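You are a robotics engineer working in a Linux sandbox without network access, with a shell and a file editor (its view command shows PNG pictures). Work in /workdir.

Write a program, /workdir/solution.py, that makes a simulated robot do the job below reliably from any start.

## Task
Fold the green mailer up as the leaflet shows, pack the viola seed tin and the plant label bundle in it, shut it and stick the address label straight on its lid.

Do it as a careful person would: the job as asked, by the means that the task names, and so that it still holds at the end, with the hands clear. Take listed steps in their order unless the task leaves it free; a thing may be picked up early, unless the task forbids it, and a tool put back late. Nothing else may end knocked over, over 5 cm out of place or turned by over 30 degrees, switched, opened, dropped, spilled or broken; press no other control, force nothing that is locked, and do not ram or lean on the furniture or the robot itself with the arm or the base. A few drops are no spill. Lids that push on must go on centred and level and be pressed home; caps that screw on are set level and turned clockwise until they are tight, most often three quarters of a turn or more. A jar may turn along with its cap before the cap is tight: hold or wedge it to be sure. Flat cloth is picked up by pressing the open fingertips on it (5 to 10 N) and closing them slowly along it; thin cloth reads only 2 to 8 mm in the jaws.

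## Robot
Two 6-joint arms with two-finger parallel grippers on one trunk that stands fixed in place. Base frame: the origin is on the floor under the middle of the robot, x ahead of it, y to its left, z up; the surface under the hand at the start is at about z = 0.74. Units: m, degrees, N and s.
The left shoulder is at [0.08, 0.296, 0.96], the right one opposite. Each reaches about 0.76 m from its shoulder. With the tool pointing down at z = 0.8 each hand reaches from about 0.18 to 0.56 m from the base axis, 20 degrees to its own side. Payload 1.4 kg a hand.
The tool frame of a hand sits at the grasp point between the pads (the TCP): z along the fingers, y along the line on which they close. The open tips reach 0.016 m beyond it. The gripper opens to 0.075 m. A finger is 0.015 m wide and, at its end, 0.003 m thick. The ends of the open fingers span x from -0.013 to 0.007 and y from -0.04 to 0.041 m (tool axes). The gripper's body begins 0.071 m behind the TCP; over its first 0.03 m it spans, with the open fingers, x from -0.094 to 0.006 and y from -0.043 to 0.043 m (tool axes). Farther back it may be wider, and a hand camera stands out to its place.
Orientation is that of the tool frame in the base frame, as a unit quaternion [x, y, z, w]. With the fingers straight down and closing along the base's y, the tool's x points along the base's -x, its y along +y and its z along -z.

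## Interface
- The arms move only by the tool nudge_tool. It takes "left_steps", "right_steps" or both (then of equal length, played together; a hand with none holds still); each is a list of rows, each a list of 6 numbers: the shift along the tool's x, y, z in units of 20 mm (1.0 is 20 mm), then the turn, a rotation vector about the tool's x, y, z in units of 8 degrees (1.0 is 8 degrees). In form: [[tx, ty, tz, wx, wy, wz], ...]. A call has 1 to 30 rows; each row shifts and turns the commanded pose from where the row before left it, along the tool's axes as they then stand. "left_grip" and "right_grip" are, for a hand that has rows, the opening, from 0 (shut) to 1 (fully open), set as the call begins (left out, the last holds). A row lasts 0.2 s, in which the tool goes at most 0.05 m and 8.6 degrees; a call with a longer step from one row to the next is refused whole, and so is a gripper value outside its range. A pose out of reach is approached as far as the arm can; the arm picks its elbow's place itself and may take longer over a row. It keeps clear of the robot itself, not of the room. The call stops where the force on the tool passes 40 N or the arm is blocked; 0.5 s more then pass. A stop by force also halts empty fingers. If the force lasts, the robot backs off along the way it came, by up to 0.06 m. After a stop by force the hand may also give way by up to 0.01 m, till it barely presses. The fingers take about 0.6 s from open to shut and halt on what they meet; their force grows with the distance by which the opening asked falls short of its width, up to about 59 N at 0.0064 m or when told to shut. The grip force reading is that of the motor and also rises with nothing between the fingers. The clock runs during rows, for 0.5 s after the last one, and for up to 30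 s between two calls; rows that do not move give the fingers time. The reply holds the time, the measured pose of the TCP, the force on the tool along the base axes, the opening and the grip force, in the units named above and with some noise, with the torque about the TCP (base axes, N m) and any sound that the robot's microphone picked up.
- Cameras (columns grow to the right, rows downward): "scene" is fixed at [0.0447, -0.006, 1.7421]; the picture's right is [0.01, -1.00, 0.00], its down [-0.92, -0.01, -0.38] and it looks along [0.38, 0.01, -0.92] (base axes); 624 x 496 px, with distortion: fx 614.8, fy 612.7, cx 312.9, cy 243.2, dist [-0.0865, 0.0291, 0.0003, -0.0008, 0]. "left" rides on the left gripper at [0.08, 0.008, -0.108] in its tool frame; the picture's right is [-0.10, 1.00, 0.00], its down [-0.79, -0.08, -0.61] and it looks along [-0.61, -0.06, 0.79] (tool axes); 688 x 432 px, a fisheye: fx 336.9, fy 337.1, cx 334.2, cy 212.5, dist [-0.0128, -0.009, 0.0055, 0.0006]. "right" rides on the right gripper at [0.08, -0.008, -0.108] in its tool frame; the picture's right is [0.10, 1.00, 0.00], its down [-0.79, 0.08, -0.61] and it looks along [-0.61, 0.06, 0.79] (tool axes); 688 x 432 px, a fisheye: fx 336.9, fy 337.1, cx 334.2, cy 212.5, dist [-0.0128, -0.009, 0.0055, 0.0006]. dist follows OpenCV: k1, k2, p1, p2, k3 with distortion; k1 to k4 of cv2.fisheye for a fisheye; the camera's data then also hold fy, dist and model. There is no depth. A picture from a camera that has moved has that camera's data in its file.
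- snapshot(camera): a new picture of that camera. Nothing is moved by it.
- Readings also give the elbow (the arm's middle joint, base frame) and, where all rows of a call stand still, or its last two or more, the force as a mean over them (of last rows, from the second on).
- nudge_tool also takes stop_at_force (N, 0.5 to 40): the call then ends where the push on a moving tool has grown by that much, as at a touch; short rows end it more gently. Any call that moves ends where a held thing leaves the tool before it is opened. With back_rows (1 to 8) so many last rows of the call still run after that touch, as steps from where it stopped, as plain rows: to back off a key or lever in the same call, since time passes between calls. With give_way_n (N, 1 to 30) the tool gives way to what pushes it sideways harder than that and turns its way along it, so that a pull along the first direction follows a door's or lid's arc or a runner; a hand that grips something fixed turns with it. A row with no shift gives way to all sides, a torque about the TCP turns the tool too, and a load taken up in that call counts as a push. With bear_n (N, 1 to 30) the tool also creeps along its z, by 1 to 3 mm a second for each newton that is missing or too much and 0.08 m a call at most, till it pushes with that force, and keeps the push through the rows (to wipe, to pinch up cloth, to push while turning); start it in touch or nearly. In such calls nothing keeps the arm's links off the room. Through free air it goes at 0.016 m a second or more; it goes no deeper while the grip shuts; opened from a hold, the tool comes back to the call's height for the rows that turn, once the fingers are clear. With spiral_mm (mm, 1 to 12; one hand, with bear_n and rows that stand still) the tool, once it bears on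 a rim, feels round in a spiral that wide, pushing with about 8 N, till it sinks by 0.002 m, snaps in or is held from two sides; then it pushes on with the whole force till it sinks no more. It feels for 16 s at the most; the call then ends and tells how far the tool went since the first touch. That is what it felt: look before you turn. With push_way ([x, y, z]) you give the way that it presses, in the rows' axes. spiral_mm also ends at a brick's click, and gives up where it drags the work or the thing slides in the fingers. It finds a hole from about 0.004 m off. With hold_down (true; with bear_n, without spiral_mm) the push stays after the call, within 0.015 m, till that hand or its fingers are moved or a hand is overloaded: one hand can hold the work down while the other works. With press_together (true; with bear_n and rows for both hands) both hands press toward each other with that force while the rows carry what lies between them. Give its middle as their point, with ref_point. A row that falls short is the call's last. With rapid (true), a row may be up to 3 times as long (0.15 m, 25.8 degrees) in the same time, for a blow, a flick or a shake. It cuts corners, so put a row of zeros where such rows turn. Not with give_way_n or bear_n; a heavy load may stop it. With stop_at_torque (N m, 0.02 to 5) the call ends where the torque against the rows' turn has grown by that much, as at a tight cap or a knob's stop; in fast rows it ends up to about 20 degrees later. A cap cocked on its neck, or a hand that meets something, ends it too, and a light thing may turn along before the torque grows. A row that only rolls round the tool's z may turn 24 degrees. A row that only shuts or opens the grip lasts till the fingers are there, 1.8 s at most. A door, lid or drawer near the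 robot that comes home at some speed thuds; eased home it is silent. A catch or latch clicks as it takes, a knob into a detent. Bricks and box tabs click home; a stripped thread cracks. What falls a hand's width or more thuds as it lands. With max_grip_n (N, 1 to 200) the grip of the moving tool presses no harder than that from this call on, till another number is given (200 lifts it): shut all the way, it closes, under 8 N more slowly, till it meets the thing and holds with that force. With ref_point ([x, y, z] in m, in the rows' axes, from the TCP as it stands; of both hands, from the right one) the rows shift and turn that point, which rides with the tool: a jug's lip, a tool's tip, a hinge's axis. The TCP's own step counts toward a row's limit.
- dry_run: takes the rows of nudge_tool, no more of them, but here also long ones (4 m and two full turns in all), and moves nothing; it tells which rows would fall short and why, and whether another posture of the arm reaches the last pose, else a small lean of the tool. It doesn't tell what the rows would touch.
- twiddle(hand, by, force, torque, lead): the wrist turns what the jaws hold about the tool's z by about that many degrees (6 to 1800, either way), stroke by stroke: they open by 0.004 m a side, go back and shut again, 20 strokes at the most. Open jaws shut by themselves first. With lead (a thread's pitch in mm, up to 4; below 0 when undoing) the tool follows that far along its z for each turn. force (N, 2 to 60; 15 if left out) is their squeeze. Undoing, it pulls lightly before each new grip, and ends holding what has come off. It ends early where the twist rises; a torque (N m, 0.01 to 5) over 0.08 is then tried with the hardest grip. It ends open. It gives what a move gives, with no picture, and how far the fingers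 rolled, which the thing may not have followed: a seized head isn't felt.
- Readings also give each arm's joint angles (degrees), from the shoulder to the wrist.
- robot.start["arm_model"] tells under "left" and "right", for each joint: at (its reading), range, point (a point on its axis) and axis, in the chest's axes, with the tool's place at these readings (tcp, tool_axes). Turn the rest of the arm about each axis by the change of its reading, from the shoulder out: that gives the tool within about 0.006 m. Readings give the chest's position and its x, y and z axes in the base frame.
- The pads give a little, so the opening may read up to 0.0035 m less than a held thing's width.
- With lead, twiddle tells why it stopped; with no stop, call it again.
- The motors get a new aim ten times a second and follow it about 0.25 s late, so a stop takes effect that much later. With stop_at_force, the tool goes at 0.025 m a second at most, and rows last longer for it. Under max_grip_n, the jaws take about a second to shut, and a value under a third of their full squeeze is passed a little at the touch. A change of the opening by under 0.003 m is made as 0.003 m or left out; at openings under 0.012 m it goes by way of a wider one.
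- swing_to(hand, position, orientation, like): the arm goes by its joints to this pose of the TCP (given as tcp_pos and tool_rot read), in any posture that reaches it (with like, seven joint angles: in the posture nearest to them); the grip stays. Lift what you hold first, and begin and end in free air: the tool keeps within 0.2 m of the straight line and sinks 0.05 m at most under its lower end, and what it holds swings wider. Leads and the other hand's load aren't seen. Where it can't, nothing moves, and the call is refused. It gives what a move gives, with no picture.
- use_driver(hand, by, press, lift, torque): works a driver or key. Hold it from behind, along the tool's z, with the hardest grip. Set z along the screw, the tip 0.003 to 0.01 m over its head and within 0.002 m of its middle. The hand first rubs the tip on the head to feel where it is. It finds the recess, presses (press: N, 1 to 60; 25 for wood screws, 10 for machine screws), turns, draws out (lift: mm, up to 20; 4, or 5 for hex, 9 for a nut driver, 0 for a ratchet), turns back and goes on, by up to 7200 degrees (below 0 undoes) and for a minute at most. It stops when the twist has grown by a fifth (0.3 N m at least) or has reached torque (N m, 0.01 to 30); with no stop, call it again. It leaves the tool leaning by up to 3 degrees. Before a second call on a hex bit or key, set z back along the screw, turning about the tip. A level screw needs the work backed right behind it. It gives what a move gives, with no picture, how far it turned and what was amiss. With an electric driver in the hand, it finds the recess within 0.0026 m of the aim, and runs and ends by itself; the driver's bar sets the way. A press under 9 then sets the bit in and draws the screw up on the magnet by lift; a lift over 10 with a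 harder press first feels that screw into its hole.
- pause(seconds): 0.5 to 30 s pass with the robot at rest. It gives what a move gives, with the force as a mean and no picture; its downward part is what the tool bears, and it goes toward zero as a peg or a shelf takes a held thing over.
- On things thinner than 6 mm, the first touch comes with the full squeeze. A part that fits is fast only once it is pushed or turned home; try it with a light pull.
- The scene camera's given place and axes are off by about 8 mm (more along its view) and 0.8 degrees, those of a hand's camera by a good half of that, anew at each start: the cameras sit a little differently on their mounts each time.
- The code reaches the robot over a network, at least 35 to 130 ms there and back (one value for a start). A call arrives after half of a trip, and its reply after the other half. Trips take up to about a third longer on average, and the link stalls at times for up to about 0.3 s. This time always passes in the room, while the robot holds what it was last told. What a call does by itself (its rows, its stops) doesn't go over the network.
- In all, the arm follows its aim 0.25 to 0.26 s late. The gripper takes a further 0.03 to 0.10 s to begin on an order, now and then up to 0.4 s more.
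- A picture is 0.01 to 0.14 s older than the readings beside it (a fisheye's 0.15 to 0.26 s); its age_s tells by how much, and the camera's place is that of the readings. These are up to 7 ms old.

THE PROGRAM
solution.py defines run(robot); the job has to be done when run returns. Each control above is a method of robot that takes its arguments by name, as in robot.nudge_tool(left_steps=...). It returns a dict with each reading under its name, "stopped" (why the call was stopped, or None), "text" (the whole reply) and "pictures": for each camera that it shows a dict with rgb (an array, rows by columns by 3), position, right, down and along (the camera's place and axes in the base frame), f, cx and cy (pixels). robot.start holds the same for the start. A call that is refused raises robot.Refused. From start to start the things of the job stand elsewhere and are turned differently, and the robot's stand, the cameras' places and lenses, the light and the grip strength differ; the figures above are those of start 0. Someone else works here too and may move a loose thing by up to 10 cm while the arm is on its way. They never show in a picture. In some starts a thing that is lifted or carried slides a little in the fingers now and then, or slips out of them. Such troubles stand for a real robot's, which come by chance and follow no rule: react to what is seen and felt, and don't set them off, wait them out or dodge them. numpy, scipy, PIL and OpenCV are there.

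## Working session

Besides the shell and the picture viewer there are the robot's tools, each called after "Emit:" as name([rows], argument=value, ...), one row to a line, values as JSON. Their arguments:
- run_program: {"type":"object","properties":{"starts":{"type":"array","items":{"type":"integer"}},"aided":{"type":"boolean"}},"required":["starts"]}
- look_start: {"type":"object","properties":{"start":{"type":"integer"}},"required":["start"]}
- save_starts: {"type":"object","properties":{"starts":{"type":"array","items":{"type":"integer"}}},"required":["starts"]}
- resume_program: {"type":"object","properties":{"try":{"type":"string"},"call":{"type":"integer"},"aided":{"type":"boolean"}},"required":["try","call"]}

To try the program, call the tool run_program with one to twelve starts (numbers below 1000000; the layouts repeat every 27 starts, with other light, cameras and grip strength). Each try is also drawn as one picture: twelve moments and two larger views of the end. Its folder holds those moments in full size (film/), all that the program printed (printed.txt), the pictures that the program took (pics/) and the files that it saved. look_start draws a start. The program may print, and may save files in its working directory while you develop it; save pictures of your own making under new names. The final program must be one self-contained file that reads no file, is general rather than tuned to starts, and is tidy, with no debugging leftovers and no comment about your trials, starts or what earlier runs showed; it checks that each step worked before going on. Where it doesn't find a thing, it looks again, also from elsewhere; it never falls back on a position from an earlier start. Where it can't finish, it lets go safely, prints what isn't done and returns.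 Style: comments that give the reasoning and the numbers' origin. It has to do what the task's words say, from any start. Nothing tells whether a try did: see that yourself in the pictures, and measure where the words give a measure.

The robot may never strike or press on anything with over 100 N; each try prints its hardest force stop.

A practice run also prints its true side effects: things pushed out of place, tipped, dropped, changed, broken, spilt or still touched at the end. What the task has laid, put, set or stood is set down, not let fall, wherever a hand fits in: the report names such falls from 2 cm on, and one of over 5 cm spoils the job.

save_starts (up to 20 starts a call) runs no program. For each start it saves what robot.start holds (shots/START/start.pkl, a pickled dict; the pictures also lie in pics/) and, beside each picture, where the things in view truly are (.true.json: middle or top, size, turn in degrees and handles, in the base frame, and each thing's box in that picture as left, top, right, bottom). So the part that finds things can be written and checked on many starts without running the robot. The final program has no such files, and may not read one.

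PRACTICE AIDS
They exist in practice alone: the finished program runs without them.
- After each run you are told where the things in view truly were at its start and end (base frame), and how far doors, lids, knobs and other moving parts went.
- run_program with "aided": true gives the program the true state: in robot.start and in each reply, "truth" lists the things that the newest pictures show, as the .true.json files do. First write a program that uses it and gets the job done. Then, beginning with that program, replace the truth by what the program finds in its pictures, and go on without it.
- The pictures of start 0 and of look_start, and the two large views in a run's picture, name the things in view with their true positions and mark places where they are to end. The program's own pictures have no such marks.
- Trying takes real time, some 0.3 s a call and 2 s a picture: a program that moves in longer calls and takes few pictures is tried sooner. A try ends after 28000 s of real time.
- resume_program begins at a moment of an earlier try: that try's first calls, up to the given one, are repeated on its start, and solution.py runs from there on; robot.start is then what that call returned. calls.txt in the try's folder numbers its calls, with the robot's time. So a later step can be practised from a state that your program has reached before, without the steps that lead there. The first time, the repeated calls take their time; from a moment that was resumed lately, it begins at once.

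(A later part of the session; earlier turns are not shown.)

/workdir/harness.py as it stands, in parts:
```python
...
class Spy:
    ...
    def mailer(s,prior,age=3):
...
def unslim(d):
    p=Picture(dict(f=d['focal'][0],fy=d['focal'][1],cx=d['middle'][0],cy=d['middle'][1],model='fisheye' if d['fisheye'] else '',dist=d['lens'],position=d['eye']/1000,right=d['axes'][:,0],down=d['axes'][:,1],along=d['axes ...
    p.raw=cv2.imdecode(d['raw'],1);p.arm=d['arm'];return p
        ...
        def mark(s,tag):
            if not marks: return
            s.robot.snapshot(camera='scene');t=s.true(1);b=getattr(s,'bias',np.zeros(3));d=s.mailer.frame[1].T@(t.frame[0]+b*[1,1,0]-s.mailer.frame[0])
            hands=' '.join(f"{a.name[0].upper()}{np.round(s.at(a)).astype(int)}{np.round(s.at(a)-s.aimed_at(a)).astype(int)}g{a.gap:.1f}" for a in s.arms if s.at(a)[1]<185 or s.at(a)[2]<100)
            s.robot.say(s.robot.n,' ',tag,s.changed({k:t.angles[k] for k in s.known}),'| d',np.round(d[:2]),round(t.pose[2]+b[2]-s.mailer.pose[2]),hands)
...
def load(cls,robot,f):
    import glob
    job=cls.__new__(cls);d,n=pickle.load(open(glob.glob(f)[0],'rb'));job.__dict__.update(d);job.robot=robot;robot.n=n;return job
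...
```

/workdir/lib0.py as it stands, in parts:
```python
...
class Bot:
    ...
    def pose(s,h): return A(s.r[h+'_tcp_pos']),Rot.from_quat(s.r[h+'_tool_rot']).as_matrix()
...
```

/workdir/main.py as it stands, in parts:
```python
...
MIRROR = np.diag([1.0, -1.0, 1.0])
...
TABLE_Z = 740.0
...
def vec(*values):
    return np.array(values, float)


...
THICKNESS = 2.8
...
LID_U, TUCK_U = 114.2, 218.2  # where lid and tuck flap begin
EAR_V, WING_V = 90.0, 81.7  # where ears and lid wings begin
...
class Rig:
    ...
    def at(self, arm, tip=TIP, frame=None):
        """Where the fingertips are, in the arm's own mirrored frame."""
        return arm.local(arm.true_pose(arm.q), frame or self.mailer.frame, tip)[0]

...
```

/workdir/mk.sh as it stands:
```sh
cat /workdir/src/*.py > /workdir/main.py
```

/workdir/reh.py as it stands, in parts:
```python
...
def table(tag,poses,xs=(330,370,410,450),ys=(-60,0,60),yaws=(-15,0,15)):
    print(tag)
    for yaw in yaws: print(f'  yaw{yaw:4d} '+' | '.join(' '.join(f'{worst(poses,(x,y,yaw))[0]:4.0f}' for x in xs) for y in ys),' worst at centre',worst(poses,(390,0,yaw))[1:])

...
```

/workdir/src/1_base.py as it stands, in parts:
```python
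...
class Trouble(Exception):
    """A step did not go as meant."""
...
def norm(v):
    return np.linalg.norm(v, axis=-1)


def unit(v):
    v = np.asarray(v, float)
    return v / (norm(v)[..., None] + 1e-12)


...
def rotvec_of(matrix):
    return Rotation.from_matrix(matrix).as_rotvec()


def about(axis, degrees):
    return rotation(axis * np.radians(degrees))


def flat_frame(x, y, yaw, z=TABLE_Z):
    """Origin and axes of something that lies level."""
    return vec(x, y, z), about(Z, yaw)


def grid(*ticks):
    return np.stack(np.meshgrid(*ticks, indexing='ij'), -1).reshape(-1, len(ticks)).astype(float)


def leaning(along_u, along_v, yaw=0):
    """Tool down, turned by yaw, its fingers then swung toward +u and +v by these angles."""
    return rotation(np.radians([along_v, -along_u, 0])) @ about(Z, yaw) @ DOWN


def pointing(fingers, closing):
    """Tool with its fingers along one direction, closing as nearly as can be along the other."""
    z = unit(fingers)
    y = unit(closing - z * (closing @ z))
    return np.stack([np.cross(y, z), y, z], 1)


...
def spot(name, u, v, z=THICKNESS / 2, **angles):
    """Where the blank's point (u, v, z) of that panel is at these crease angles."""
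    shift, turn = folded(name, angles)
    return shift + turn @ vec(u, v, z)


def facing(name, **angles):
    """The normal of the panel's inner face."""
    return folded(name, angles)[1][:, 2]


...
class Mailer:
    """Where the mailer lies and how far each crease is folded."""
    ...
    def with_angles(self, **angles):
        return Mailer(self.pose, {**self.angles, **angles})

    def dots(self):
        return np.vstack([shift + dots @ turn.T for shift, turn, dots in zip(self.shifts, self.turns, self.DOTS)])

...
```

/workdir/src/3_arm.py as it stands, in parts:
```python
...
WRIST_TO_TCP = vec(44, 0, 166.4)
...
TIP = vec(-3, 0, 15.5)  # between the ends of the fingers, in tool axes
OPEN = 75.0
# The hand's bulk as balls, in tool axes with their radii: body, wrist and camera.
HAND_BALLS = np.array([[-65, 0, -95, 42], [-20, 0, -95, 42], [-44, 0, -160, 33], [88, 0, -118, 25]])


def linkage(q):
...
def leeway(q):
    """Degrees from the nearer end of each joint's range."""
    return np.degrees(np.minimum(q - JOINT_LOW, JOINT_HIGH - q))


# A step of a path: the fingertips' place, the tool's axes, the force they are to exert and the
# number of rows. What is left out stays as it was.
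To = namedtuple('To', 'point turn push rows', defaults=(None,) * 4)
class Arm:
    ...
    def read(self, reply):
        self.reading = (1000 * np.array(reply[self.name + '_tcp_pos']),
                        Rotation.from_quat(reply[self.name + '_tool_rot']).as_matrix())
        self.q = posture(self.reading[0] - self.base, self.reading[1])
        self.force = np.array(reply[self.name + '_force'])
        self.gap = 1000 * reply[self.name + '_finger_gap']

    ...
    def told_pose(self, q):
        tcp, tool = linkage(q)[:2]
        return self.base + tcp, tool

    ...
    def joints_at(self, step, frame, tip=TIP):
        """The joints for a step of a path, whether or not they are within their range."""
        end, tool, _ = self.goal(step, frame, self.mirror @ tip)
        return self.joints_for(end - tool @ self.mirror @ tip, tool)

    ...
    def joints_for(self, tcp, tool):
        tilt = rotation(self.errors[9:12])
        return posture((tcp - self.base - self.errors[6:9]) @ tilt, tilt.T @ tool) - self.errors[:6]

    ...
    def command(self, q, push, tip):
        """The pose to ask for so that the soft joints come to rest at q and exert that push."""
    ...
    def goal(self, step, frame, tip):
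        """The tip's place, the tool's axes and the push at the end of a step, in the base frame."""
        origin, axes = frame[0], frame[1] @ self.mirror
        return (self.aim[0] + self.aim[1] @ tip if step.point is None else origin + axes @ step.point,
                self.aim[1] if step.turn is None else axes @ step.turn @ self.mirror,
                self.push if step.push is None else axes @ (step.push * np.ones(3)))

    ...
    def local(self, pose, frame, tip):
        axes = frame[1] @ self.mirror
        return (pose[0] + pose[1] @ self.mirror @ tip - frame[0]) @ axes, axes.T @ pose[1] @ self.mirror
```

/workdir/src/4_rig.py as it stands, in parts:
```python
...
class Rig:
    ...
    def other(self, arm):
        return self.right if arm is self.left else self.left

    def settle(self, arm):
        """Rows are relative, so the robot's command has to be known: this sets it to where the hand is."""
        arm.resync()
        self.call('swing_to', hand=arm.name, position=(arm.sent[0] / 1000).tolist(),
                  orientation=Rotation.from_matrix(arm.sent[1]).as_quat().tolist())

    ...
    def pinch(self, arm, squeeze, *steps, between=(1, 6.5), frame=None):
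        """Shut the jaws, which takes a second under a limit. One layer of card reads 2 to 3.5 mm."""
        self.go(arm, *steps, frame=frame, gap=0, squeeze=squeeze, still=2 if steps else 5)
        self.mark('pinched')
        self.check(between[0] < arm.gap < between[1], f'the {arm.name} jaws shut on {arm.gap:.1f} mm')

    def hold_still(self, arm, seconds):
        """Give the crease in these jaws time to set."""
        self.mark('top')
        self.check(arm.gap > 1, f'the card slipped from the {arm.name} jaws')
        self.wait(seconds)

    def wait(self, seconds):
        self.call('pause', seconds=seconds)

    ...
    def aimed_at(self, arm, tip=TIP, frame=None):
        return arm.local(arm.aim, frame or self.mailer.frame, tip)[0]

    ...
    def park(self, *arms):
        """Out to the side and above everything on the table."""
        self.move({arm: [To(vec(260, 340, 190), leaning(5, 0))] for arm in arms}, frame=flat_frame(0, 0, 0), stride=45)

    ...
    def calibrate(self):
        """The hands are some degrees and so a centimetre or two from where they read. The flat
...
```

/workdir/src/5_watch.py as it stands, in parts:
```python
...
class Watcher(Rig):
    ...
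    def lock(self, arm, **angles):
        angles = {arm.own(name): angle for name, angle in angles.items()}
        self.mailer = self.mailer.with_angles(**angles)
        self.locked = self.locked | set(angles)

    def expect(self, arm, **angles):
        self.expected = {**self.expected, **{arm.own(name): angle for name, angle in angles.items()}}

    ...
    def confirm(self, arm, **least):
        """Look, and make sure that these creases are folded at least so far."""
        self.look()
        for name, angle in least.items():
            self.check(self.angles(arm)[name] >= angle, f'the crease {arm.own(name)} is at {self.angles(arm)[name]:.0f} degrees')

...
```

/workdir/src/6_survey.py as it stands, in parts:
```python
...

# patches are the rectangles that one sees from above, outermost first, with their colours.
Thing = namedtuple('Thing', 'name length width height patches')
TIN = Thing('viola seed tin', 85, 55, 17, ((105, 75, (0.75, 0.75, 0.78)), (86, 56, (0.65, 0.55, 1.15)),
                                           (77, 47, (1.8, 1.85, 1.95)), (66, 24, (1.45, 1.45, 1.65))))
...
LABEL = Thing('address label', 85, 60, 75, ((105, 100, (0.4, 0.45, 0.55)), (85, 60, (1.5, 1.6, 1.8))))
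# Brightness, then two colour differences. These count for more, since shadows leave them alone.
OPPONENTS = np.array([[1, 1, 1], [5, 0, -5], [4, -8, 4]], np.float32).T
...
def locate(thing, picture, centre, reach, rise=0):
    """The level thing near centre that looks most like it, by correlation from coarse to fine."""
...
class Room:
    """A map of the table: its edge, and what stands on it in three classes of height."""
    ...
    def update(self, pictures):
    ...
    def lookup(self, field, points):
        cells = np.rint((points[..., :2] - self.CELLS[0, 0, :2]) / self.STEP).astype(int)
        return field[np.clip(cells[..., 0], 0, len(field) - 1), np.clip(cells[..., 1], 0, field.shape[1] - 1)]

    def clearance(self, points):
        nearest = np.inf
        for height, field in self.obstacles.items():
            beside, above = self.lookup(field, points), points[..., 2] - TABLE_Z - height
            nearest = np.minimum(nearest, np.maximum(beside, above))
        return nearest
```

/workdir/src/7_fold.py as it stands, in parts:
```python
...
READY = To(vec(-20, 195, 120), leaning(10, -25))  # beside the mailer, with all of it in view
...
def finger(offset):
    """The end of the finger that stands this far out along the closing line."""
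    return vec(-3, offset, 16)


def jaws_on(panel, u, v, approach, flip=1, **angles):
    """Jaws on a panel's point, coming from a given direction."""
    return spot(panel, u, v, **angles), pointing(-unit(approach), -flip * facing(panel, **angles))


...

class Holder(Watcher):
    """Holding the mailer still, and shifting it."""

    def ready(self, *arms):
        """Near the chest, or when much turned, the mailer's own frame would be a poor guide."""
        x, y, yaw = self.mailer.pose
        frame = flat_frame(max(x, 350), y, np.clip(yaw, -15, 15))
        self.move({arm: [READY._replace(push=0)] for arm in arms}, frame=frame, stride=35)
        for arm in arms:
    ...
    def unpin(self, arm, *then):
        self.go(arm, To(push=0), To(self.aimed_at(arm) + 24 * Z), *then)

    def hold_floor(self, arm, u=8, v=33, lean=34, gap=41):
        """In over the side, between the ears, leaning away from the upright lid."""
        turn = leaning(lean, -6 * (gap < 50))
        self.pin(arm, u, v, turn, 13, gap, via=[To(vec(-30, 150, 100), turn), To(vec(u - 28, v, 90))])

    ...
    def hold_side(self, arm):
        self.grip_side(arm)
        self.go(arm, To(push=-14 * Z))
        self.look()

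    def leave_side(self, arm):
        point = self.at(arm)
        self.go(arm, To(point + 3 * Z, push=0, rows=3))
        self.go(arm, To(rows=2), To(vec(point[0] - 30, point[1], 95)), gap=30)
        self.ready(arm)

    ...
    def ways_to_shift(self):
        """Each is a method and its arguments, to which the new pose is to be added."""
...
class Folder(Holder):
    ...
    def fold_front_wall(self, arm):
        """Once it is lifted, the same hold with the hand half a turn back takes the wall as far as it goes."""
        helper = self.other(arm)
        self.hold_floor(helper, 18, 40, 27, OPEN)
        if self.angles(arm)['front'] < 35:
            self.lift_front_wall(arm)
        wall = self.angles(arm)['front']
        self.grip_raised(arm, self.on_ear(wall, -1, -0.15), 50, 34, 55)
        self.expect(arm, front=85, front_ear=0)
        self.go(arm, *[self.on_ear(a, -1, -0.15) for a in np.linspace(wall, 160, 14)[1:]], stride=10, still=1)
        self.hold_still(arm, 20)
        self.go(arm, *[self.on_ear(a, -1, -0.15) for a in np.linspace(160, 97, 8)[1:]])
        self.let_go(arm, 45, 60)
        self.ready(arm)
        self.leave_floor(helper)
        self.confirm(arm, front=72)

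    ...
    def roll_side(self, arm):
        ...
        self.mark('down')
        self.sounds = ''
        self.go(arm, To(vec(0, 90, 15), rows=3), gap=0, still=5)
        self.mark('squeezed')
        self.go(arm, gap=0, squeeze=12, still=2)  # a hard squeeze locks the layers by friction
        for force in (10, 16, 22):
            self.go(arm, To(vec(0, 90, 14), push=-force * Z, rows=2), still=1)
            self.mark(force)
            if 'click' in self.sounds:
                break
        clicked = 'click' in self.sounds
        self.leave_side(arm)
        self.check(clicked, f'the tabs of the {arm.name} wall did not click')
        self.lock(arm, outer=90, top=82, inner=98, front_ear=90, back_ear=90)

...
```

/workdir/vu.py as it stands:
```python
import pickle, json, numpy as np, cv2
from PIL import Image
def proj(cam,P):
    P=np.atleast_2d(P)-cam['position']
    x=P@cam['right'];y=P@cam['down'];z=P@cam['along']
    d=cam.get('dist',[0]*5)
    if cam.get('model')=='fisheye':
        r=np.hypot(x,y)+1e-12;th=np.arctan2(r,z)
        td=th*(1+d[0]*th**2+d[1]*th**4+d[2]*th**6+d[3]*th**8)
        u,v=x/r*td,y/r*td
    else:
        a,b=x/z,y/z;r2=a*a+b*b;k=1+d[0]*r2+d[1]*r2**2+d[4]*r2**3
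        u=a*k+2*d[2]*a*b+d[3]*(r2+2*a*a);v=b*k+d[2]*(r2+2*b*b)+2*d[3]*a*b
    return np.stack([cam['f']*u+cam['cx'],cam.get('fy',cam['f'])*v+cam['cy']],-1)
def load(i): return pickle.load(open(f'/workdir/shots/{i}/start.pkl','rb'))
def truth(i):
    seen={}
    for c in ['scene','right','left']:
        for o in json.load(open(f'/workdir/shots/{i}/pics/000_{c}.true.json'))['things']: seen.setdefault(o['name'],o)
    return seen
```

```bash
cd /workdir; python - <<'E'
def sub(f,a,b,n=1):
    s=open(f).read();assert a in s,(f,a[:60]);open(f,'w').write(s.replace(a,b) if n==0 else s.replace(a,b,n))
f='src/7_fold.py'
sub(f,'''u=8, v=33, lean=34, gap=41):''','''u=8, v=33, turn=leaning(34, -6), gap=41):''')
sub(f,"        turn = leaning(lean, -6 * (gap < 50))\n","")
sub(f,"self.hold_floor(helper, 18, 40, 27, OPEN)","self.hold_floor(helper, 18, 40, leaning(27, 0), OPEN)")
sub(f,"""            if 'click' in self.sounds:
                break
        clicked = 'click' in self.sounds
""","""            if self.sounds.count('click') >= 2:
                break
        clicked = self.sounds.count('click') >= 2
""")
sub(f,"class Holder(Watcher):","class Holder(Surveyor):")
f='src/6_survey.py'
sub(f,"""# patches are the rectangles that one sees from above, outermost first, with their colours.
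Thing = namedtuple('Thing', 'name length width height patches')""","""# patches are the rectangles that one sees from above, outermost first, with their colours. sure
# is the correlation that a clear view of the thing passes and nothing else on the table reaches.
Thing = namedtuple('Thing', 'name length width height sure patches')""")
s=open(f).read();a=s.index("TIN = Thing");b=s.index("# Brightness")
s=s[:a]+"""TIN = Thing('viola seed tin', 85, 55, 17, 0.66, (
    (105, 75, (0.75, 0.75, 0.78)), (86, 56, (0.65, 0.55, 1.15)), (77, 47, (1.8, 1.85, 1.95)), (66, 24, (1.45, 1.45, 1.65))))
BUNDLE = Thing('plant label bundle', 120, 22, 16, 0.7, (
    (140, 46, (0.85, 0.85, 0.85)), (112, 23, (1.6, 1.5, 1.28)), (43, 23, (1.3, 1.05, 0.6))))
LABEL = Thing('address label', 85, 60, 75, 0.8, ((105, 100, (0.4, 0.45, 0.55)), (85, 60, (1.5, 1.6, 1.8))))
"""+s[b:]
s+='''

class Surveyor(Watcher):
    """Knows where the loose things lie."""

    def __init__(self, robot):
        super().__init__(robot)
        self.room, self.pictures = None, []
        self.loose = [TIN, BUNDLE, LABEL]

    def hand_for(self, thing):
        return self.right if thing is LABEL else self.left

    def notice(self, thing, pictures, reach=None):
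        """Note where the thing is, from the first picture that shows it: within reach of where it
        was, or else anywhere on its hand's side of the table."""
        centre = self.room.places[thing][0] if reach else self.hand_for(thing).mirror @ vec(430, 270, 0)
        for picture in pictures:
            if picture.arm in (None, self.hand_for(thing)):
                sighting = locate(thing, picture, centre, reach or 330)
                if sighting.score > thing.sure:
                    self.room.places[thing] = sighting.frame
                    return True
        return False

    def search(self, thing):
        """Look from one place after another, high enough to pass over the open lid's wings."""
        arm = self.hand_for(thing)
        for x, y in ((260, 340), (420, 330), (500, 420), (330, 480), (480, 270), (260, 200)):
            self.go(arm, To(vec(x, y, 200), leaning(25 * (x > 400), 0)), frame=flat_frame(0, 0, 0), gap=OPEN, stride=35, still=1)
            if self.notice(thing, [self.picture(arm.name), self.picture('scene')]):
                return
        raise Trouble(f'the {thing.name} was not found')

    def survey(self):
        pictures = self.calibrate()
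        self.room, self.pictures = Room(pictures), pictures[-1:]
        for thing in self.loose:
            if not self.notice(thing, sorted(pictures[::-1], key=lambda picture: picture.fisheye)[:10]):
                self.search(thing)
                self.park(self.hand_for(thing))
        self.room.update(self.pictures)

    def hover(self, thing, approach):
        """Bring the hand over the thing and look again just before touching it: it may have been moved."""
        arm = self.hand_for(thing)
        for _ in range(4):
            origin, axes = self.room.places[thing]
            approach((origin, axes))
            if not self.notice(thing, [self.picture(arm.name)], 140):
                self.search(thing)
            elif norm(self.room.places[thing][0] - origin) < 15 and abs(self.room.places[thing][1][:, 0] @ axes[:, 1]) < 0.17:
                new = self.room.places[thing]
                return new[0], new[1] @ about(Z, 180 * (new[1][:, 0] @ axes[:, 0] < 0))
        raise Trouble(f'the {thing.name} could not be made out from close by')


'''
open(f,'w').write(s)
E
cat > src/8_pack.py <<'E'
# ---------------------------------------------------------------------------- packing and shutting

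# The fingers thicken to 15 mm at the rim's height and the upright lid leaves the wrist little
# room. So the tin goes to the back with the hand leaning away from the lid, and the bundle before it.
BERTHS = {TIN: (vec(15, -10, 0), 14), BUNDLE: (vec(-25, -5, 0), -3)}
GRIP_HEIGHT = 7  # of the fingertips above the thing's underside
LANE = 265  # the v at which a hand, turned any way, passes the lid's wing

Grip = namedtuple('Grip', 'thing frame pitch turn')


class Packer(Folder):
    """From the finished tray to the shut box."""

    def __init__(self, robot):
        super().__init__(robot)
        self.grip = None

    def grip_for(self, thing, frame):
        """The most nearly upright grip across a thing that is in reach and clear of the mailer."""
        arm, card = self.left, self.mailer.dots()
        options = []
        for pitch, roll, flip in grid((0, 10, 20, 35), (0, -12, 12, -24, 24), (0, 180)):
            turn = about(Z, flip) @ about(X, roll) @ leaning(pitch, 0)
            q = arm.joints_at(To(GRIP_HEIGHT * Z, turn), frame)
            centres, radii = arm.balls(q)
            room = (np.minimum(norm(centres[:, None] - card).min(1), self.room.clearance(centres)) - radii).min()
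            room = min(room, chest_room(chest_guards(*arm.told_pose(q))))
            spare = min(leeway(q).min(), leeway(arm.joints_at(To(-85 * turn[:, 2], turn), frame)).min() + 8)
            cost = pitch + 1.2 * abs(roll) + 5 * max(0, 14 - spare) + 3 * max(0, 15 - room) - spare / 10
            options.append((cost, Grip(thing, frame, pitch, turn)))
        return min(options, key=lambda option: option[0])[1]

    def by_the_lane(self, end, turn, height):
        """A way for the left hand round the lid's wing; it turns while it is well clear."""
        start = self.at(self.left)
        if norm((end - start)[:2]) < 40 and norm(rotvec_of(self.mailer.frame[1] @ turn @ self.left.aim[1].T)) < 0.5:
            return []
        return [To(vec(start[0], max(start[1], LANE), height)), To(vec(end[0], max(end[1], LANE), height), turn)]

    def holding(self):
        """The pads give a little, so the opening reads up to 3.5 mm short."""
        return self.grip is not None and abs(self.left.gap + 1 - self.grip.thing.width) < 4

    def pick(self, thing):
        arm, gap, grips = self.left, min(OPEN, thing.width + 22), []

        def approach(frame):
            grips.append(self.grip_for(thing, frame))
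            origin, axes = self.mailer.frame
            turn = axes.T @ frame[1] @ grips[-1].turn
            above = (frame[0] - origin) @ axes + GRIP_HEIGHT * Z - 90 * turn[:, 2]
            self.go(arm, *self.by_the_lane(above, turn, 105), To(above, turn), gap=gap, stride=35, still=1)

        frame = self.hover(thing, approach)
        grip = grips[-1]._replace(frame=frame)
        # With a sideways lean, one open finger hangs lower than the other.
        low = max(GRIP_HEIGHT, 2 + gap / 2 * abs(grip.turn[2, 1]))
        self.go(arm, To(low * Z - 25 * grip.turn[:, 2], grip.turn), To(low * Z, rows=4), frame=frame, still=1)
        self.go(arm, To(GRIP_HEIGHT * Z, rows=3), frame=frame, gap=0, squeeze=25, still=4)
        self.mark('gripped')
        self.grip = grip
        self.check(self.holding(), f'the jaws missed the {thing.name}')

    def stow(self, thing, pitch):
        """It is carried just high enough to pass over what lies about, and lifted beside the tray."""
        arm, (berth, lean) = self.left, BERTHS[thing]
        turn = about(Y, -lean) @ leaning(0, -pitch, -90)
        # The lower edge of the tilted thing meets the floor first.
        seat = berth + (THICKNESS + GRIP_HEIGHT + thing.width / 2 * abs(np.sin(np.radians(lean)))) * Z
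        above, beside = seat + 72 * about(Y, -lean) @ Z, vec(-10, 195, 44)
        start = self.at(arm)
        if start[1] > 110 or start[0] > 60:
            self.go(arm, To(vec(*start[:2], max(start[2], 44))), *self.by_the_lane(beside, turn, 44), To(beside, turn), stride=25)
            self.go(arm, To(beside + 41 * Z))
        self.go(arm, To(above, turn), stride=25, still=1)
        self.mark('above')
        self.go(arm, To(0.2 * above + 0.8 * seat), To(seat - 1 * Z, rows=4), stride=10, still=1)
        self.mark('seated')
        self.check(self.holding(), f'the {thing.name} slipped from the jaws')
        self.go(arm, gap=thing.width + 5.5, still=3)
        self.grip = None
        if thing is TIN:  # it now lies under the rear finger, and the front one can push it home
            self.go(arm, To(vec(-4, berth[1], 13), rows=4), tip=finger(-21), gap=42, still=1)
            self.mark('pushed')
            self.go(arm, To(vec(-10, berth[1], 16)), tip=finger(-21))
        self.go(arm, To(above + 15 * Z), stride=12, still=1)

    def pack(self, thing):
        arm = self.left
        if not self.holding():
            self.place_for(Packer.stow, thing, 10, elbow_room=55)
            self.pick(thing)
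        self.stow(thing, self.grip.pitch)
        origin, axes = self.mailer.frame
        sighting = locate(thing, self.picture(arm.name), origin + axes @ BERTHS[thing][0], 35, THICKNESS)
        self.mark(f'score {sighting.score:.2f} {(sighting.frame[0] - origin) @ axes}')
        self.go(arm, To(vec(-20, 150, 110)))
        self.ready(arm)
        self.look()
        self.check(sighting.score > 0.4, f'the {thing.name} does not show in the tray')
        self.loose.remove(thing)
        del self.room.places[thing]

    def fold_tuck(self, arm, farthest=145):
        """Pinched from the side and rolled over its crease; a push would only shut the lid."""
        self.hold_side(self.other(arm))
        now, approach = self.angles(arm), unit(vec(0.02, 1, 0.25))

        def on_tuck(angle, away=0):
            angles = dict(back=now['back'], lid=now['lid'], tuck=angle)
            point, turn = jaws_on('tuck', TUCK_U + 33, 55, approach, -1, **angles)
            # Beyond a right angle, a push on the flap no longer bends the lid.
            return To(point + away * approach, turn, np.interp(angle, (85, 115), (0, 7)) * facing('tuck', **angles))

        halfway = To(vec(20, 180, 230), pointing(-unit(vec(0, 1, 1.2)), -X))
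        # The wrist's roll ends short of an unfolded flap, so the jaws begin 20 degrees on.
        first = max(20, now['tuck'])
        self.go(arm, halfway, on_tuck(now['tuck'], 60)._replace(turn=on_tuck(first).turn), gap=44, stride=30)
        self.go(arm, To(on_tuck(now['tuck']).point), stride=12, still=1)
        self.pinch(arm, 40, on_tuck(first)._replace(rows=4))
        self.expect(arm, lid=4, tuck=70)
        self.go(arm, *[on_tuck(a) for a in np.linspace(first, farthest, 14)[1:]], still=1)
        self.hold_still(arm, 15)
        self.go(arm, *[on_tuck(a) for a in np.linspace(farthest, 0.58 * farthest, 7)[1:]])
        self.go(arm, To(rows=2), on_tuck(0.58 * farthest, 60), gap=26)
        self.go(arm, halfway._replace(point=vec(0, 200, 190)), READY, stride=30)
        self.leave_side(self.other(arm))
        self.confirm(arm, tuck=52)

    def fold_wing(self, arm):
        self.hold_side(self.other(arm))
        now = self.angles(arm)

        def behind(angle, share=1.0, off=4):
            # The lid gives some degrees under the push.
            angles = dict(back=now['back'], lid=now['lid'] + 4 * share * np.cos(np.radians(angle)), wing=angle)
            return To(spot('wing', 166, WING_V + 40, -off, **angles), leaning(np.interp(angle, (0, 150), (-5, 38)), -50),
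                      4 * share * facing('wing', **angles))

        start, clear = behind(min(0, now['wing']), 0, 16), behind(85, 0, 20).point
        self.go(arm, To(vec(10, 200, 140), start.turn), To(start.point + vec(0, 45, 30)), start, gap=0)
        self.expect(arm, wing=98)
        self.go(arm, *[behind(a) for a in np.linspace(8, 158, 16)], still=1)
        self.mark('wing')
        self.wait(15)
        self.go(arm, *[behind(a, (a - 90) / 70) for a in np.linspace(158, 90, 5)], To(clear, push=0), To(clear + vec(-10, 70, 30)),
                READY)
        self.leave_side(self.other(arm))
        self.confirm(arm, wing=82)

    def tuck_in(self, arm):
        """The flap only clears the front wall when bent beyond 106 degrees. One fingertip presses on
        it and so brings the lid down; the other then comes on the lid, and the fork holds the corner bent."""
        now = self.angles(arm)

        def on_tuck(lid, tuck, lean, force=0, off=0, rows=2):
            return To(spot('tuck', TUCK_U + 25, 10, -off, back=now['back'], lid=max(lid, now['lid']), tuck=tuck),
                      leaning(lean, -10, -90), -force * Z, rows)

        def front(gap):
            return vec(3, -gap / 2 - 1, 16)

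        lid, tuck = now['lid'], now['tuck']
        self.go(arm, To(vec(0, 170, 220), leaning(6, -10, -90)), on_tuck(lid, tuck, 6, 0, 35, None), on_tuck(lid, tuck, 6, 0, 8),
                tip=front(40), gap=40, stride=30)
        self.expect(arm, lid=74, tuck=101)
        self.go(arm, on_tuck(lid, tuck, 6), on_tuck(lid, max(tuck, 88), 6, 3), on_tuck(lid + 2, 100, 6, 6),
                on_tuck(lid + 7, 108, 6, 8.5), tip=front(40), still=1)
        self.mark('press')
        self.go(arm, *[on_tuck(max(a, lid + 10), *rest) for a, *rest in ((20, 108, 6, 7), (32, 103, 6, 5), (43, 100, 8, 4))],
                tip=front(40), still=1)
        self.mark('43')
        self.go(arm, on_tuck(48, 120, 17, 3.5, rows=3), tip=front(28), gap=28, still=2)
        self.mark('fork')
        self.go(arm, on_tuck(60, 120, 26, 3, rows=3), tip=front(28), still=1)
        self.mark('60')
        self.go(arm, on_tuck(74, 118, 34, 3, rows=3), tip=front(28), still=1)
        self.mark('in')
        self.go(arm, To(self.at(arm) + vec(-3, 0, 8), push=0, rows=3), gap=55, still=1)
        self.go(arm, To(self.aimed_at(arm) + vec(-10, 0, 70)), READY)
        self.confirm(arm, lid=64)

    def press_lid(self, arm):
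        """The flap's friction on the front wall then keeps it shut."""
        def on_lid(lid, force=0, off=0, rows=None):
            return To(spot('lid', TUCK_U - 20, 10, -off, back=90, lid=lid), leaning(8, -5), -force * Z, rows)

        lid = self.angles(arm)['lid'] + self.angles(arm)['back'] - 90
        self.go(arm, on_lid(lid, off=50), on_lid(lid, off=8), gap=0)
        self.expect(arm, lid=91, tuck=88)
        self.go(arm, on_lid(90, 3, rows=6), on_lid(90, 10, rows=3), still=1)
        self.mark('pressed')
        self.wait(10)
        self.go(arm, on_lid(90), on_lid(90, off=60), READY)
        self.confirm(arm, lid=86)

    def shut(self, arm):
        if self.angles(arm)['lid'] < 64:
            self.tuck_in(arm)
        self.press_lid(arm)
        self.lock(arm, wing=90, wing_r=90, tuck=88)


E
cat > src/9_label.py <<'E'
# ---------------------------------------------------------------------------- the label

LABEL_PLACE = vec(-1, 19, 61)  # on the shut lid as the leaflet shows it, in the right hand's mirrored frame


def on_label(lean):
    """The right hand's jaws, one above the other, for a label that lies along u."""
    return leaning(lean, 0, -90)


class Labeller(Packer):

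    def peel(self):
        """Pinch the end that hangs over the feeder and lift the label off from that end."""
        arm, end = self.right, vec(-LABEL.length / 2, 0, LABEL.height)

        def approach(frame):
            self.go(arm, To(end + vec(-60, 0, 60), on_label(42)), frame=frame, gap=34, stride=35, still=1)

        frame = self.hover(LABEL, approach)
        self.go(arm, To(end + vec(-30, 0, 4), on_label(42)), To(end + vec(15, 0, 2)), frame=frame, stride=10, still=1)
        self.pinch(arm, 20, between=(-1, 2))
        self.go(arm, *[To(end + vec(u, 0, z)) for u, z in ((12, 15), (7, 40), (-8, 80), (-28, 100))], frame=frame, stride=10, still=1)

    def lay(self, free=70):
        """The far end touches first; the rest is lowered about it, so that it cannot land askew."""
        arm = self.right

        def held(slope, lean, off=-1):
            reach = free * vec(np.cos(np.radians(slope)), 0, -np.sin(np.radians(slope)))
            return To(LABEL_PLACE + LABEL.length / 2 * X - reach + off * Z, on_label(lean))

        self.go(arm, To(vec(0, 150, 175), on_label(50)), held(37, 58, 45), held(37, 58, 12), stride=25, still=1)
        self.mark('over')
        self.go(arm, held(37, 58), stride=4, still=1)
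        self.mark('touch')
        self.go(arm, held(28, 60), held(18, 62), held(10, 62), held(4, 62), stride=4, still=1)
        self.mark('down')

    def let_go_of_label(self):
        """The glue holds on to the lower finger, so the left hand pins the label meanwhile."""
        middle = MIRROR @ LABEL_PLACE + vec(12, 4, 0)
        self.go(self.left, To(vec(20, 120, 160), leaning(-5, -30, -90)), To(middle + 40 * Z), To(middle + 8 * Z), gap=0)
        self.go(self.left, To(middle, rows=3), To(push=-8 * Z, rows=3))
        self.mark('pinned')
        start = self.aimed_at(self.right) + 6 * on_label(62)[:, 1] * np.sign(on_label(62)[2, 1])
        self.go(self.right, To(start, rows=2), gap=12, still=2)
        self.go(self.right, To(start - 35 * X), stride=4)
        self.mark('out')
        self.go(self.right, To(start + vec(-40, 20, 40)), READY)
        self.unpin(self.left, READY)

    def rub_label(self):
        arm = self.right
        for u, v in ((15, 18), (15, -18), (33, 0), (-10, 0), (-33, 0), (-33, -20), (-33, 20)):
            point = LABEL_PLACE + vec(u, v, 0)
            self.go(arm, To(point + 18 * Z, leaning(12, -10)), To(point, rows=4), To(push=-5 * Z, rows=2), To(rows=1),
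                    To(point + 18 * Z, push=0, rows=2), gap=0)
        self.ready(arm)

    def stick(self):
        self.lay()
        self.let_go_of_label()
        self.rub_label()

    def label(self):
        self.place_for(Labeller.stick)
        self.peel()
        self.stick()
        self.look()


E
cat > src/A_job.py <<'E'
# ---------------------------------------------------------------------------- the whole job

NOMINAL = (400, 0, 0)
POSES = grid(np.arange(280, 471, 10), np.arange(-170, 201, 10), np.arange(-20, 37, 4))
# The room wanted at each joint's ends, and how much a degree less counts. A straight elbow has no
# reach left for a push; a wrist at its end merely holds the hand a little askew.
JOINT_ROOM = vec(5, 5, 25, 5, 5, 0)
JOINT_WEIGHT = vec(1, 1, 0.35, 0.5, 0.5, 0.15)


class Rehearsal(Labeller):
    """Goes through a step without the robot, to tell what it would be like with the mailer elsewhere."""

    def __init__(self, job, step, *arguments):
        self.__dict__.update(job.__dict__)
        self.left, self.right = self.arms = copy(job.left), copy(job.right)
        self.mailer, self.notes = Mailer(NOMINAL, job.mailer.angles), {arm: [] for arm in self.arms}
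        self.card = [self.mailer.dots()]
        self.move({arm: [READY._replace(push=0)] for arm in self.arms}, gap=OPEN / 2)
        step(self, *[getattr(self, a.name) if isinstance(a, Arm) else a for a in arguments])

    def move(self, paths, frame=None, tip=TIP, gap=None, **_):
        for arm, steps in paths.items():
            arm.gap = arm.gap if gap is None else gap
            for step in steps:
                end, tool, arm.push = arm.goal(step, frame or self.mailer.frame, arm.mirror @ tip)
                arm.aim = tcp, _ = end - tool @ arm.mirror @ tip, tool
                arm.q = arm.joints_for(tcp, tool)
                fingers = [[x, side * (arm.gap / 2 + y), z, r] for x, y, z, r in FINGER_BALLS for side in (-1, 1)]
                balls = np.vstack([fingers, HAND_BALLS])
                balls[:, :3] = tcp + balls[:, :3] @ tool.T
                self.notes[arm].append((tcp, tool, balls, chest_guards(*arm.command(arm.q, arm.push, arm.mirror @ tip))))

    def look(self):
        self.mailer, self.expected = self.mailer.with_angles(**self.expected), {}
        self.card.append(self.mailer.dots())

    def call(self, control, **arguments):
        pass

    def check(self, ok, complaint):
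        pass

    def costs(self, poses, here, elbow_room=0):
        """For each pose, the sum of the squares of what is lacking in reach and in room."""
        def placed(points, poses=poses):
            axes = Rotation.from_euler('z', poses[:, 2:], degrees=True).as_matrix()
            return (points - flat_frame(*NOMINAL)[0]) @ axes.transpose(0, 2, 1) + (poses * [1, 1, 0] + TABLE_Z * Z)[:, None]

        def thinned(rows, step):
            return np.unique(np.rint(rows / step), axis=0, return_index=True)[1]

        card = np.vstack(self.card)
        card = card[thinned(card, 22)]
        lacks = [0.5 * (22 + elbow_room - self.room.clearance(placed(card), elbow_room).min(1)),
                 0.5 * (10 - self.room.clearance(placed(self.card[0][::3], (poses + here) / 2)).min(1)),
                 0.5 * (10 + self.room.lookup(self.room.outside, placed(self.mailer.edges[0, :4, 0])).max(1))]
        turns = Rotation.from_euler('z', poses[:, 2:], degrees=True).as_matrix()
        for arm, notes in self.notes.items():
            tcps, tools, balls, guards = map(np.array, zip(*notes))
            some = thinned(np.c_[tcps, 150 * tools.reshape(-1, 9)], 30)
            lacks += list((JOINT_WEIGHT * (JOINT_ROOM - leeway(arm.joints_for(placed(tcps[some]), turns[:, None] @ tools[some])).min(1))).T)
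            lacks.append(0.5 * (16 - chest_room(placed(guards[some].reshape(-1, 3)).reshape(len(poses), -1, 2, 3)).min(1)))
            balls = balls.reshape(-1, 4)
            balls = balls[thinned(balls, 16)]
            lacks.append(0.5 * (10 - (self.room.clearance(placed(balls[:, :3])) - balls[:, 3]).min(1)))
            pressing = balls[balls[:, 2] < TABLE_Z + 12, :3]
            lacks.append(0.5 * (15 + self.room.lookup(self.room.outside, placed(pressing)).max(1, initial=-99)))
        self.lacks = np.maximum(lacks, 0)
        return (self.lacks ** 2).sum(0)


class Job(Labeller):

    def __init__(self, robot):
        super().__init__(robot)
        self.done = []

    def place_for(self, step, *arguments, elbow_room=0):
        """Shift the mailer to where that step has reach and room enough, unless it has so here."""
        for thing in self.loose:
            self.notice(thing, self.pictures, 130)
        self.room.update(self.pictures)
        needs, ways = Rehearsal(self, step, *arguments), self.ways_to_shift()
        for _ in range(5):
            here = self.mailer.pose
            poses = np.vstack([here, POSES])
            efforts = np.array([Rehearsal(self, *way, NOMINAL).costs(poses, here) for way in ways])
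            efforts += efforts[:, :1] - efforts[:, 0].min()
            # A shift has to be worth a lack of 3, and a short one is to be preferred.
            shifting = 9 + efforts.min(0) + (((poses - here) / (60, 60, 20)) ** 2).sum(1)
            shifting[0] = 0
            best = (needs.costs(poses, here, elbow_room) + shifting).argmin()
            self.planned(needs, poses, best, shifting)
            if best == 0:
                return
            way, *how = ways[efforts[:, best].argmin()]
            way(self, *how, poses[best])

    def planned(self, *_):
        pass

    def back_off(self):
        """Let go of the card and draw both hands back along their fingers."""
        for arm in self.arms:
            self.settle(arm)
        for arm in self.arms:
            point, turn = arm.local(arm.aim, self.mailer.frame, TIP)
            if arm is self.left and self.holding() or norm(point - READY.point) < 40:
                continue
            try:
                self.go(arm, To(rows=2), To(point - 70 * turn[:, 2] + 10 * Z), gap=min(OPEN, arm.gap + 14), stride=12)
                self.go(arm, To(vec(self.at(arm)[0], max(self.at(arm)[1], READY.point[1]), max(self.at(arm)[2], 100))))
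            except Trouble as trouble:
                print(f'Backing off: {trouble}.')
                self.settle(arm)
            self.ready(arm)
        self.look()

    def attempt(self, title, step, *arguments, tries=4):
        for left in reversed(range(tries)):
            try:
                if step not in (Job.survey, Job.pack, Job.label):  # these see to the mailer's place themselves
                    self.place_for(step, *arguments)
                step(self, *arguments)
                self.done.append(title)
                return
            except Trouble as trouble:
                print(f'While trying to {title}: {trouble}.')
                if not left:
                    raise
                self.back_off()

    def steps(self):
        left, right = self.arms
        return [('find everything', Job.survey),
                ('lift the back wall', Job.lift_back_wall, left),
                ('fold the back wall', Job.overfold_back_wall, left),
                ('fold the front wall', Job.fold_front_wall, left),
                ('fold the right ears', Job.fold_ears, right),
                ('fold the left ears', Job.fold_ears, left),
                ('fold the left side wall', Job.fold_side, left),
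                ('fold the right side wall', Job.fold_side, right),
                ('pack the seed tin', Job.pack, TIN),
                ('pack the label bundle', Job.pack, BUNDLE),
                ('fold the tuck flap', Job.fold_tuck, left),
                ('fold the left wing', Job.fold_wing, left),
                ('fold the right wing', Job.fold_wing, right),
                ('shut the lid', Job.shut, left),
                ('stick on the label', Job.label)]

    def work(self):
        for title, *step in self.steps():
            if title not in self.done:
                self.attempt(title, *step)


def run(robot):
    job = Job(robot)
    try:
        job.work()
        print('The mailer is folded, packed, shut and labelled.')
    except Trouble:
        print('Not done:', ', '.join(title for title, *_ in job.steps() if title not in job.done))
E
python - <<'E'
def sub(f,a,b,n=1):
    s=open(f).read();assert a in s,(f,a[:60]);open(f,'w').write(s.replace(a,b) if n==0 else s.replace(a,b,n))
f='/workdir/src/3_arm.py'
sub(f,'''[88, 0, -118, 25]])
''','''[88, 0, -118, 25]])
FINGER_BALLS = [(-3, 1, 10, 7), (-17, 4, -24, 17)]  # y is counted from the pad
''')
sub(f,'''# A step of a path:''','''def chest_guards(tcp, tool):
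    """The camera and the wrist: the robot refuses a command that brings these too near its chest."""
    return np.array([tcp + tool @ HAND_BALLS[3, :3], tcp - tool @ WRIST_TO_TCP])


def chest_room(guards):
    """Each must be far enough ahead or high enough; the limits are where dry runs fall short."""
    return np.maximum(guards[..., 0] - (178, 205), guards[..., 2] - (880, 965)).min(-1)


# A step of a path:''')
f='/workdir/src/6_survey.py'
sub(f,'''    def clearance(self, points):
        nearest = np.inf
        for height, field in self.obstacles.items():
            beside, above = self.lookup(field, points), points[..., 2] - TABLE_Z - height
            nearest = np.minimum(nearest, np.maximum(beside, above))
        return nearest
''','''    def clearance(self, points, credit=0):
        """From each point to the nearest obstacle. All but the low ones may be credited with more."""
        fields = self.lookup(np.stack(list(self.obstacles.values()), -1), points)
        heights = np.array(list(self.obstacles))
        return (np.maximum(fields, points[..., 2:] - TABLE_Z - heights + credit) + credit * (heights > 25)).min(-1)
''')
E
sh mk.sh; cat > pl.py <<'E'
"offline planner test on all layouts, with a room made from truth + the start picture"
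from harness import *
from vu import load as ld,truth
import pickle
NAMES_L=['card','path','floor']+[a+b for a in 'LR' for b in('j0','j1','j2','j3','j4','j5','chest','room','edge')]
def lacks(n,i): return ' '.join(f'{k}={v:.0f}' for k,v in zip(NAMES_L,n.lacks[:,i]) if v>=1.5)
class Off(Job):
    def notice(s,*a): pass
    def planned(s,n,poses,best,sh): s.last=(poses[best],lacks(n,best),sh[best])
def simulate(j):
    out=[]
    def go(s,*a): s.mailer=Mailer(a[-1],s.mailer.angles)
    for title,step,*args in j.steps()[1:]:
        if step is Job.pack: step,args,kw=Packer.stow,(args[0],10),dict(elbow_room=55)
        elif step is Job.label: step,kw=Labeller.stick,{}
        else: kw={}
        before=j.mailer.pose.copy();ways=j.ways_to_shift
        class W:
            def __init__(s,f): s.f=f
            def __call__(s,job,*a): return s.f(job,*a) if isinstance(job,Rehearsal) else go(job,*a)
        j.ways_to_shift=lambda:[(W(w[0]),*w[1:]) for w in ways()]
        j.place_for(step,*args,**kw);del j.ways_to_shift
        r=Rehearsal(j,step,*args);j.mailer=Mailer(j.mailer.pose,r.mailer.angles);j.locked=r.locked
        if step is Packer.stow: del j.room.places[args[0]];j.room.times_bare+=2*(j.room.CELLS[...,1]>100)*(j.room.CELLS[...,1]<430)*(j.room.obstacles[400]>10)
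        moved=norm(before-j.mailer.pose)>0
        if moved or j.last[1]: out.append(f"{len(out) and ''}{title.split(' ',2)[0][0]}-{title.split(' ',2)[2][:11]}:{tuple(int(x) for x in j.mailer.pose) if moved else ''} {j.last[1]}")
    return out
if __name__=='__main__':
  for n in sys.argv[1:]:
    D=pickle.load(open(f'/workdir/runs/092_start{n}/survey.pkl','rb'));P=[unslim(d) for d in D['survey']]
    class R: start=ld(int(n))
    j=Off(R);d,_=pickle.load(open(f'/workdir/runs/092_start{n}/cal.ck','rb'));j.left.errors=d['left'].errors;j.right.errors=d['right'].errors;j.mailer=d['mailer']
    j.room=Room(P);j.pictures=P[-1:]
    for th in j.loose:
        for p in P: p.arm=None
        Surveyor.notice(j,th,[p for p in P if not p.fisheye][::-1])
    t=time.time();print(n,j.mailer.pose.round(),' | '.join(simulate(j)),round(time.time()-t))
E
python pl.py 0
```

```text
0 [262.  29.   6.] 0l-back wall:(290, 30, 8)  | f-back wall:(340, -30, -4) Lj2=2 Lj5=3 | f-front wall:(370, -50, -12)  | f-right ears:(400, 40, -12)  | f-left side w:(390, 0, -8)  | f-right side : Rj2=2 | f-tuck flap:(410, 0, 0)  | s-lid:(390, 30, 12)  | s-the label:(450, 30, 20)  52
```

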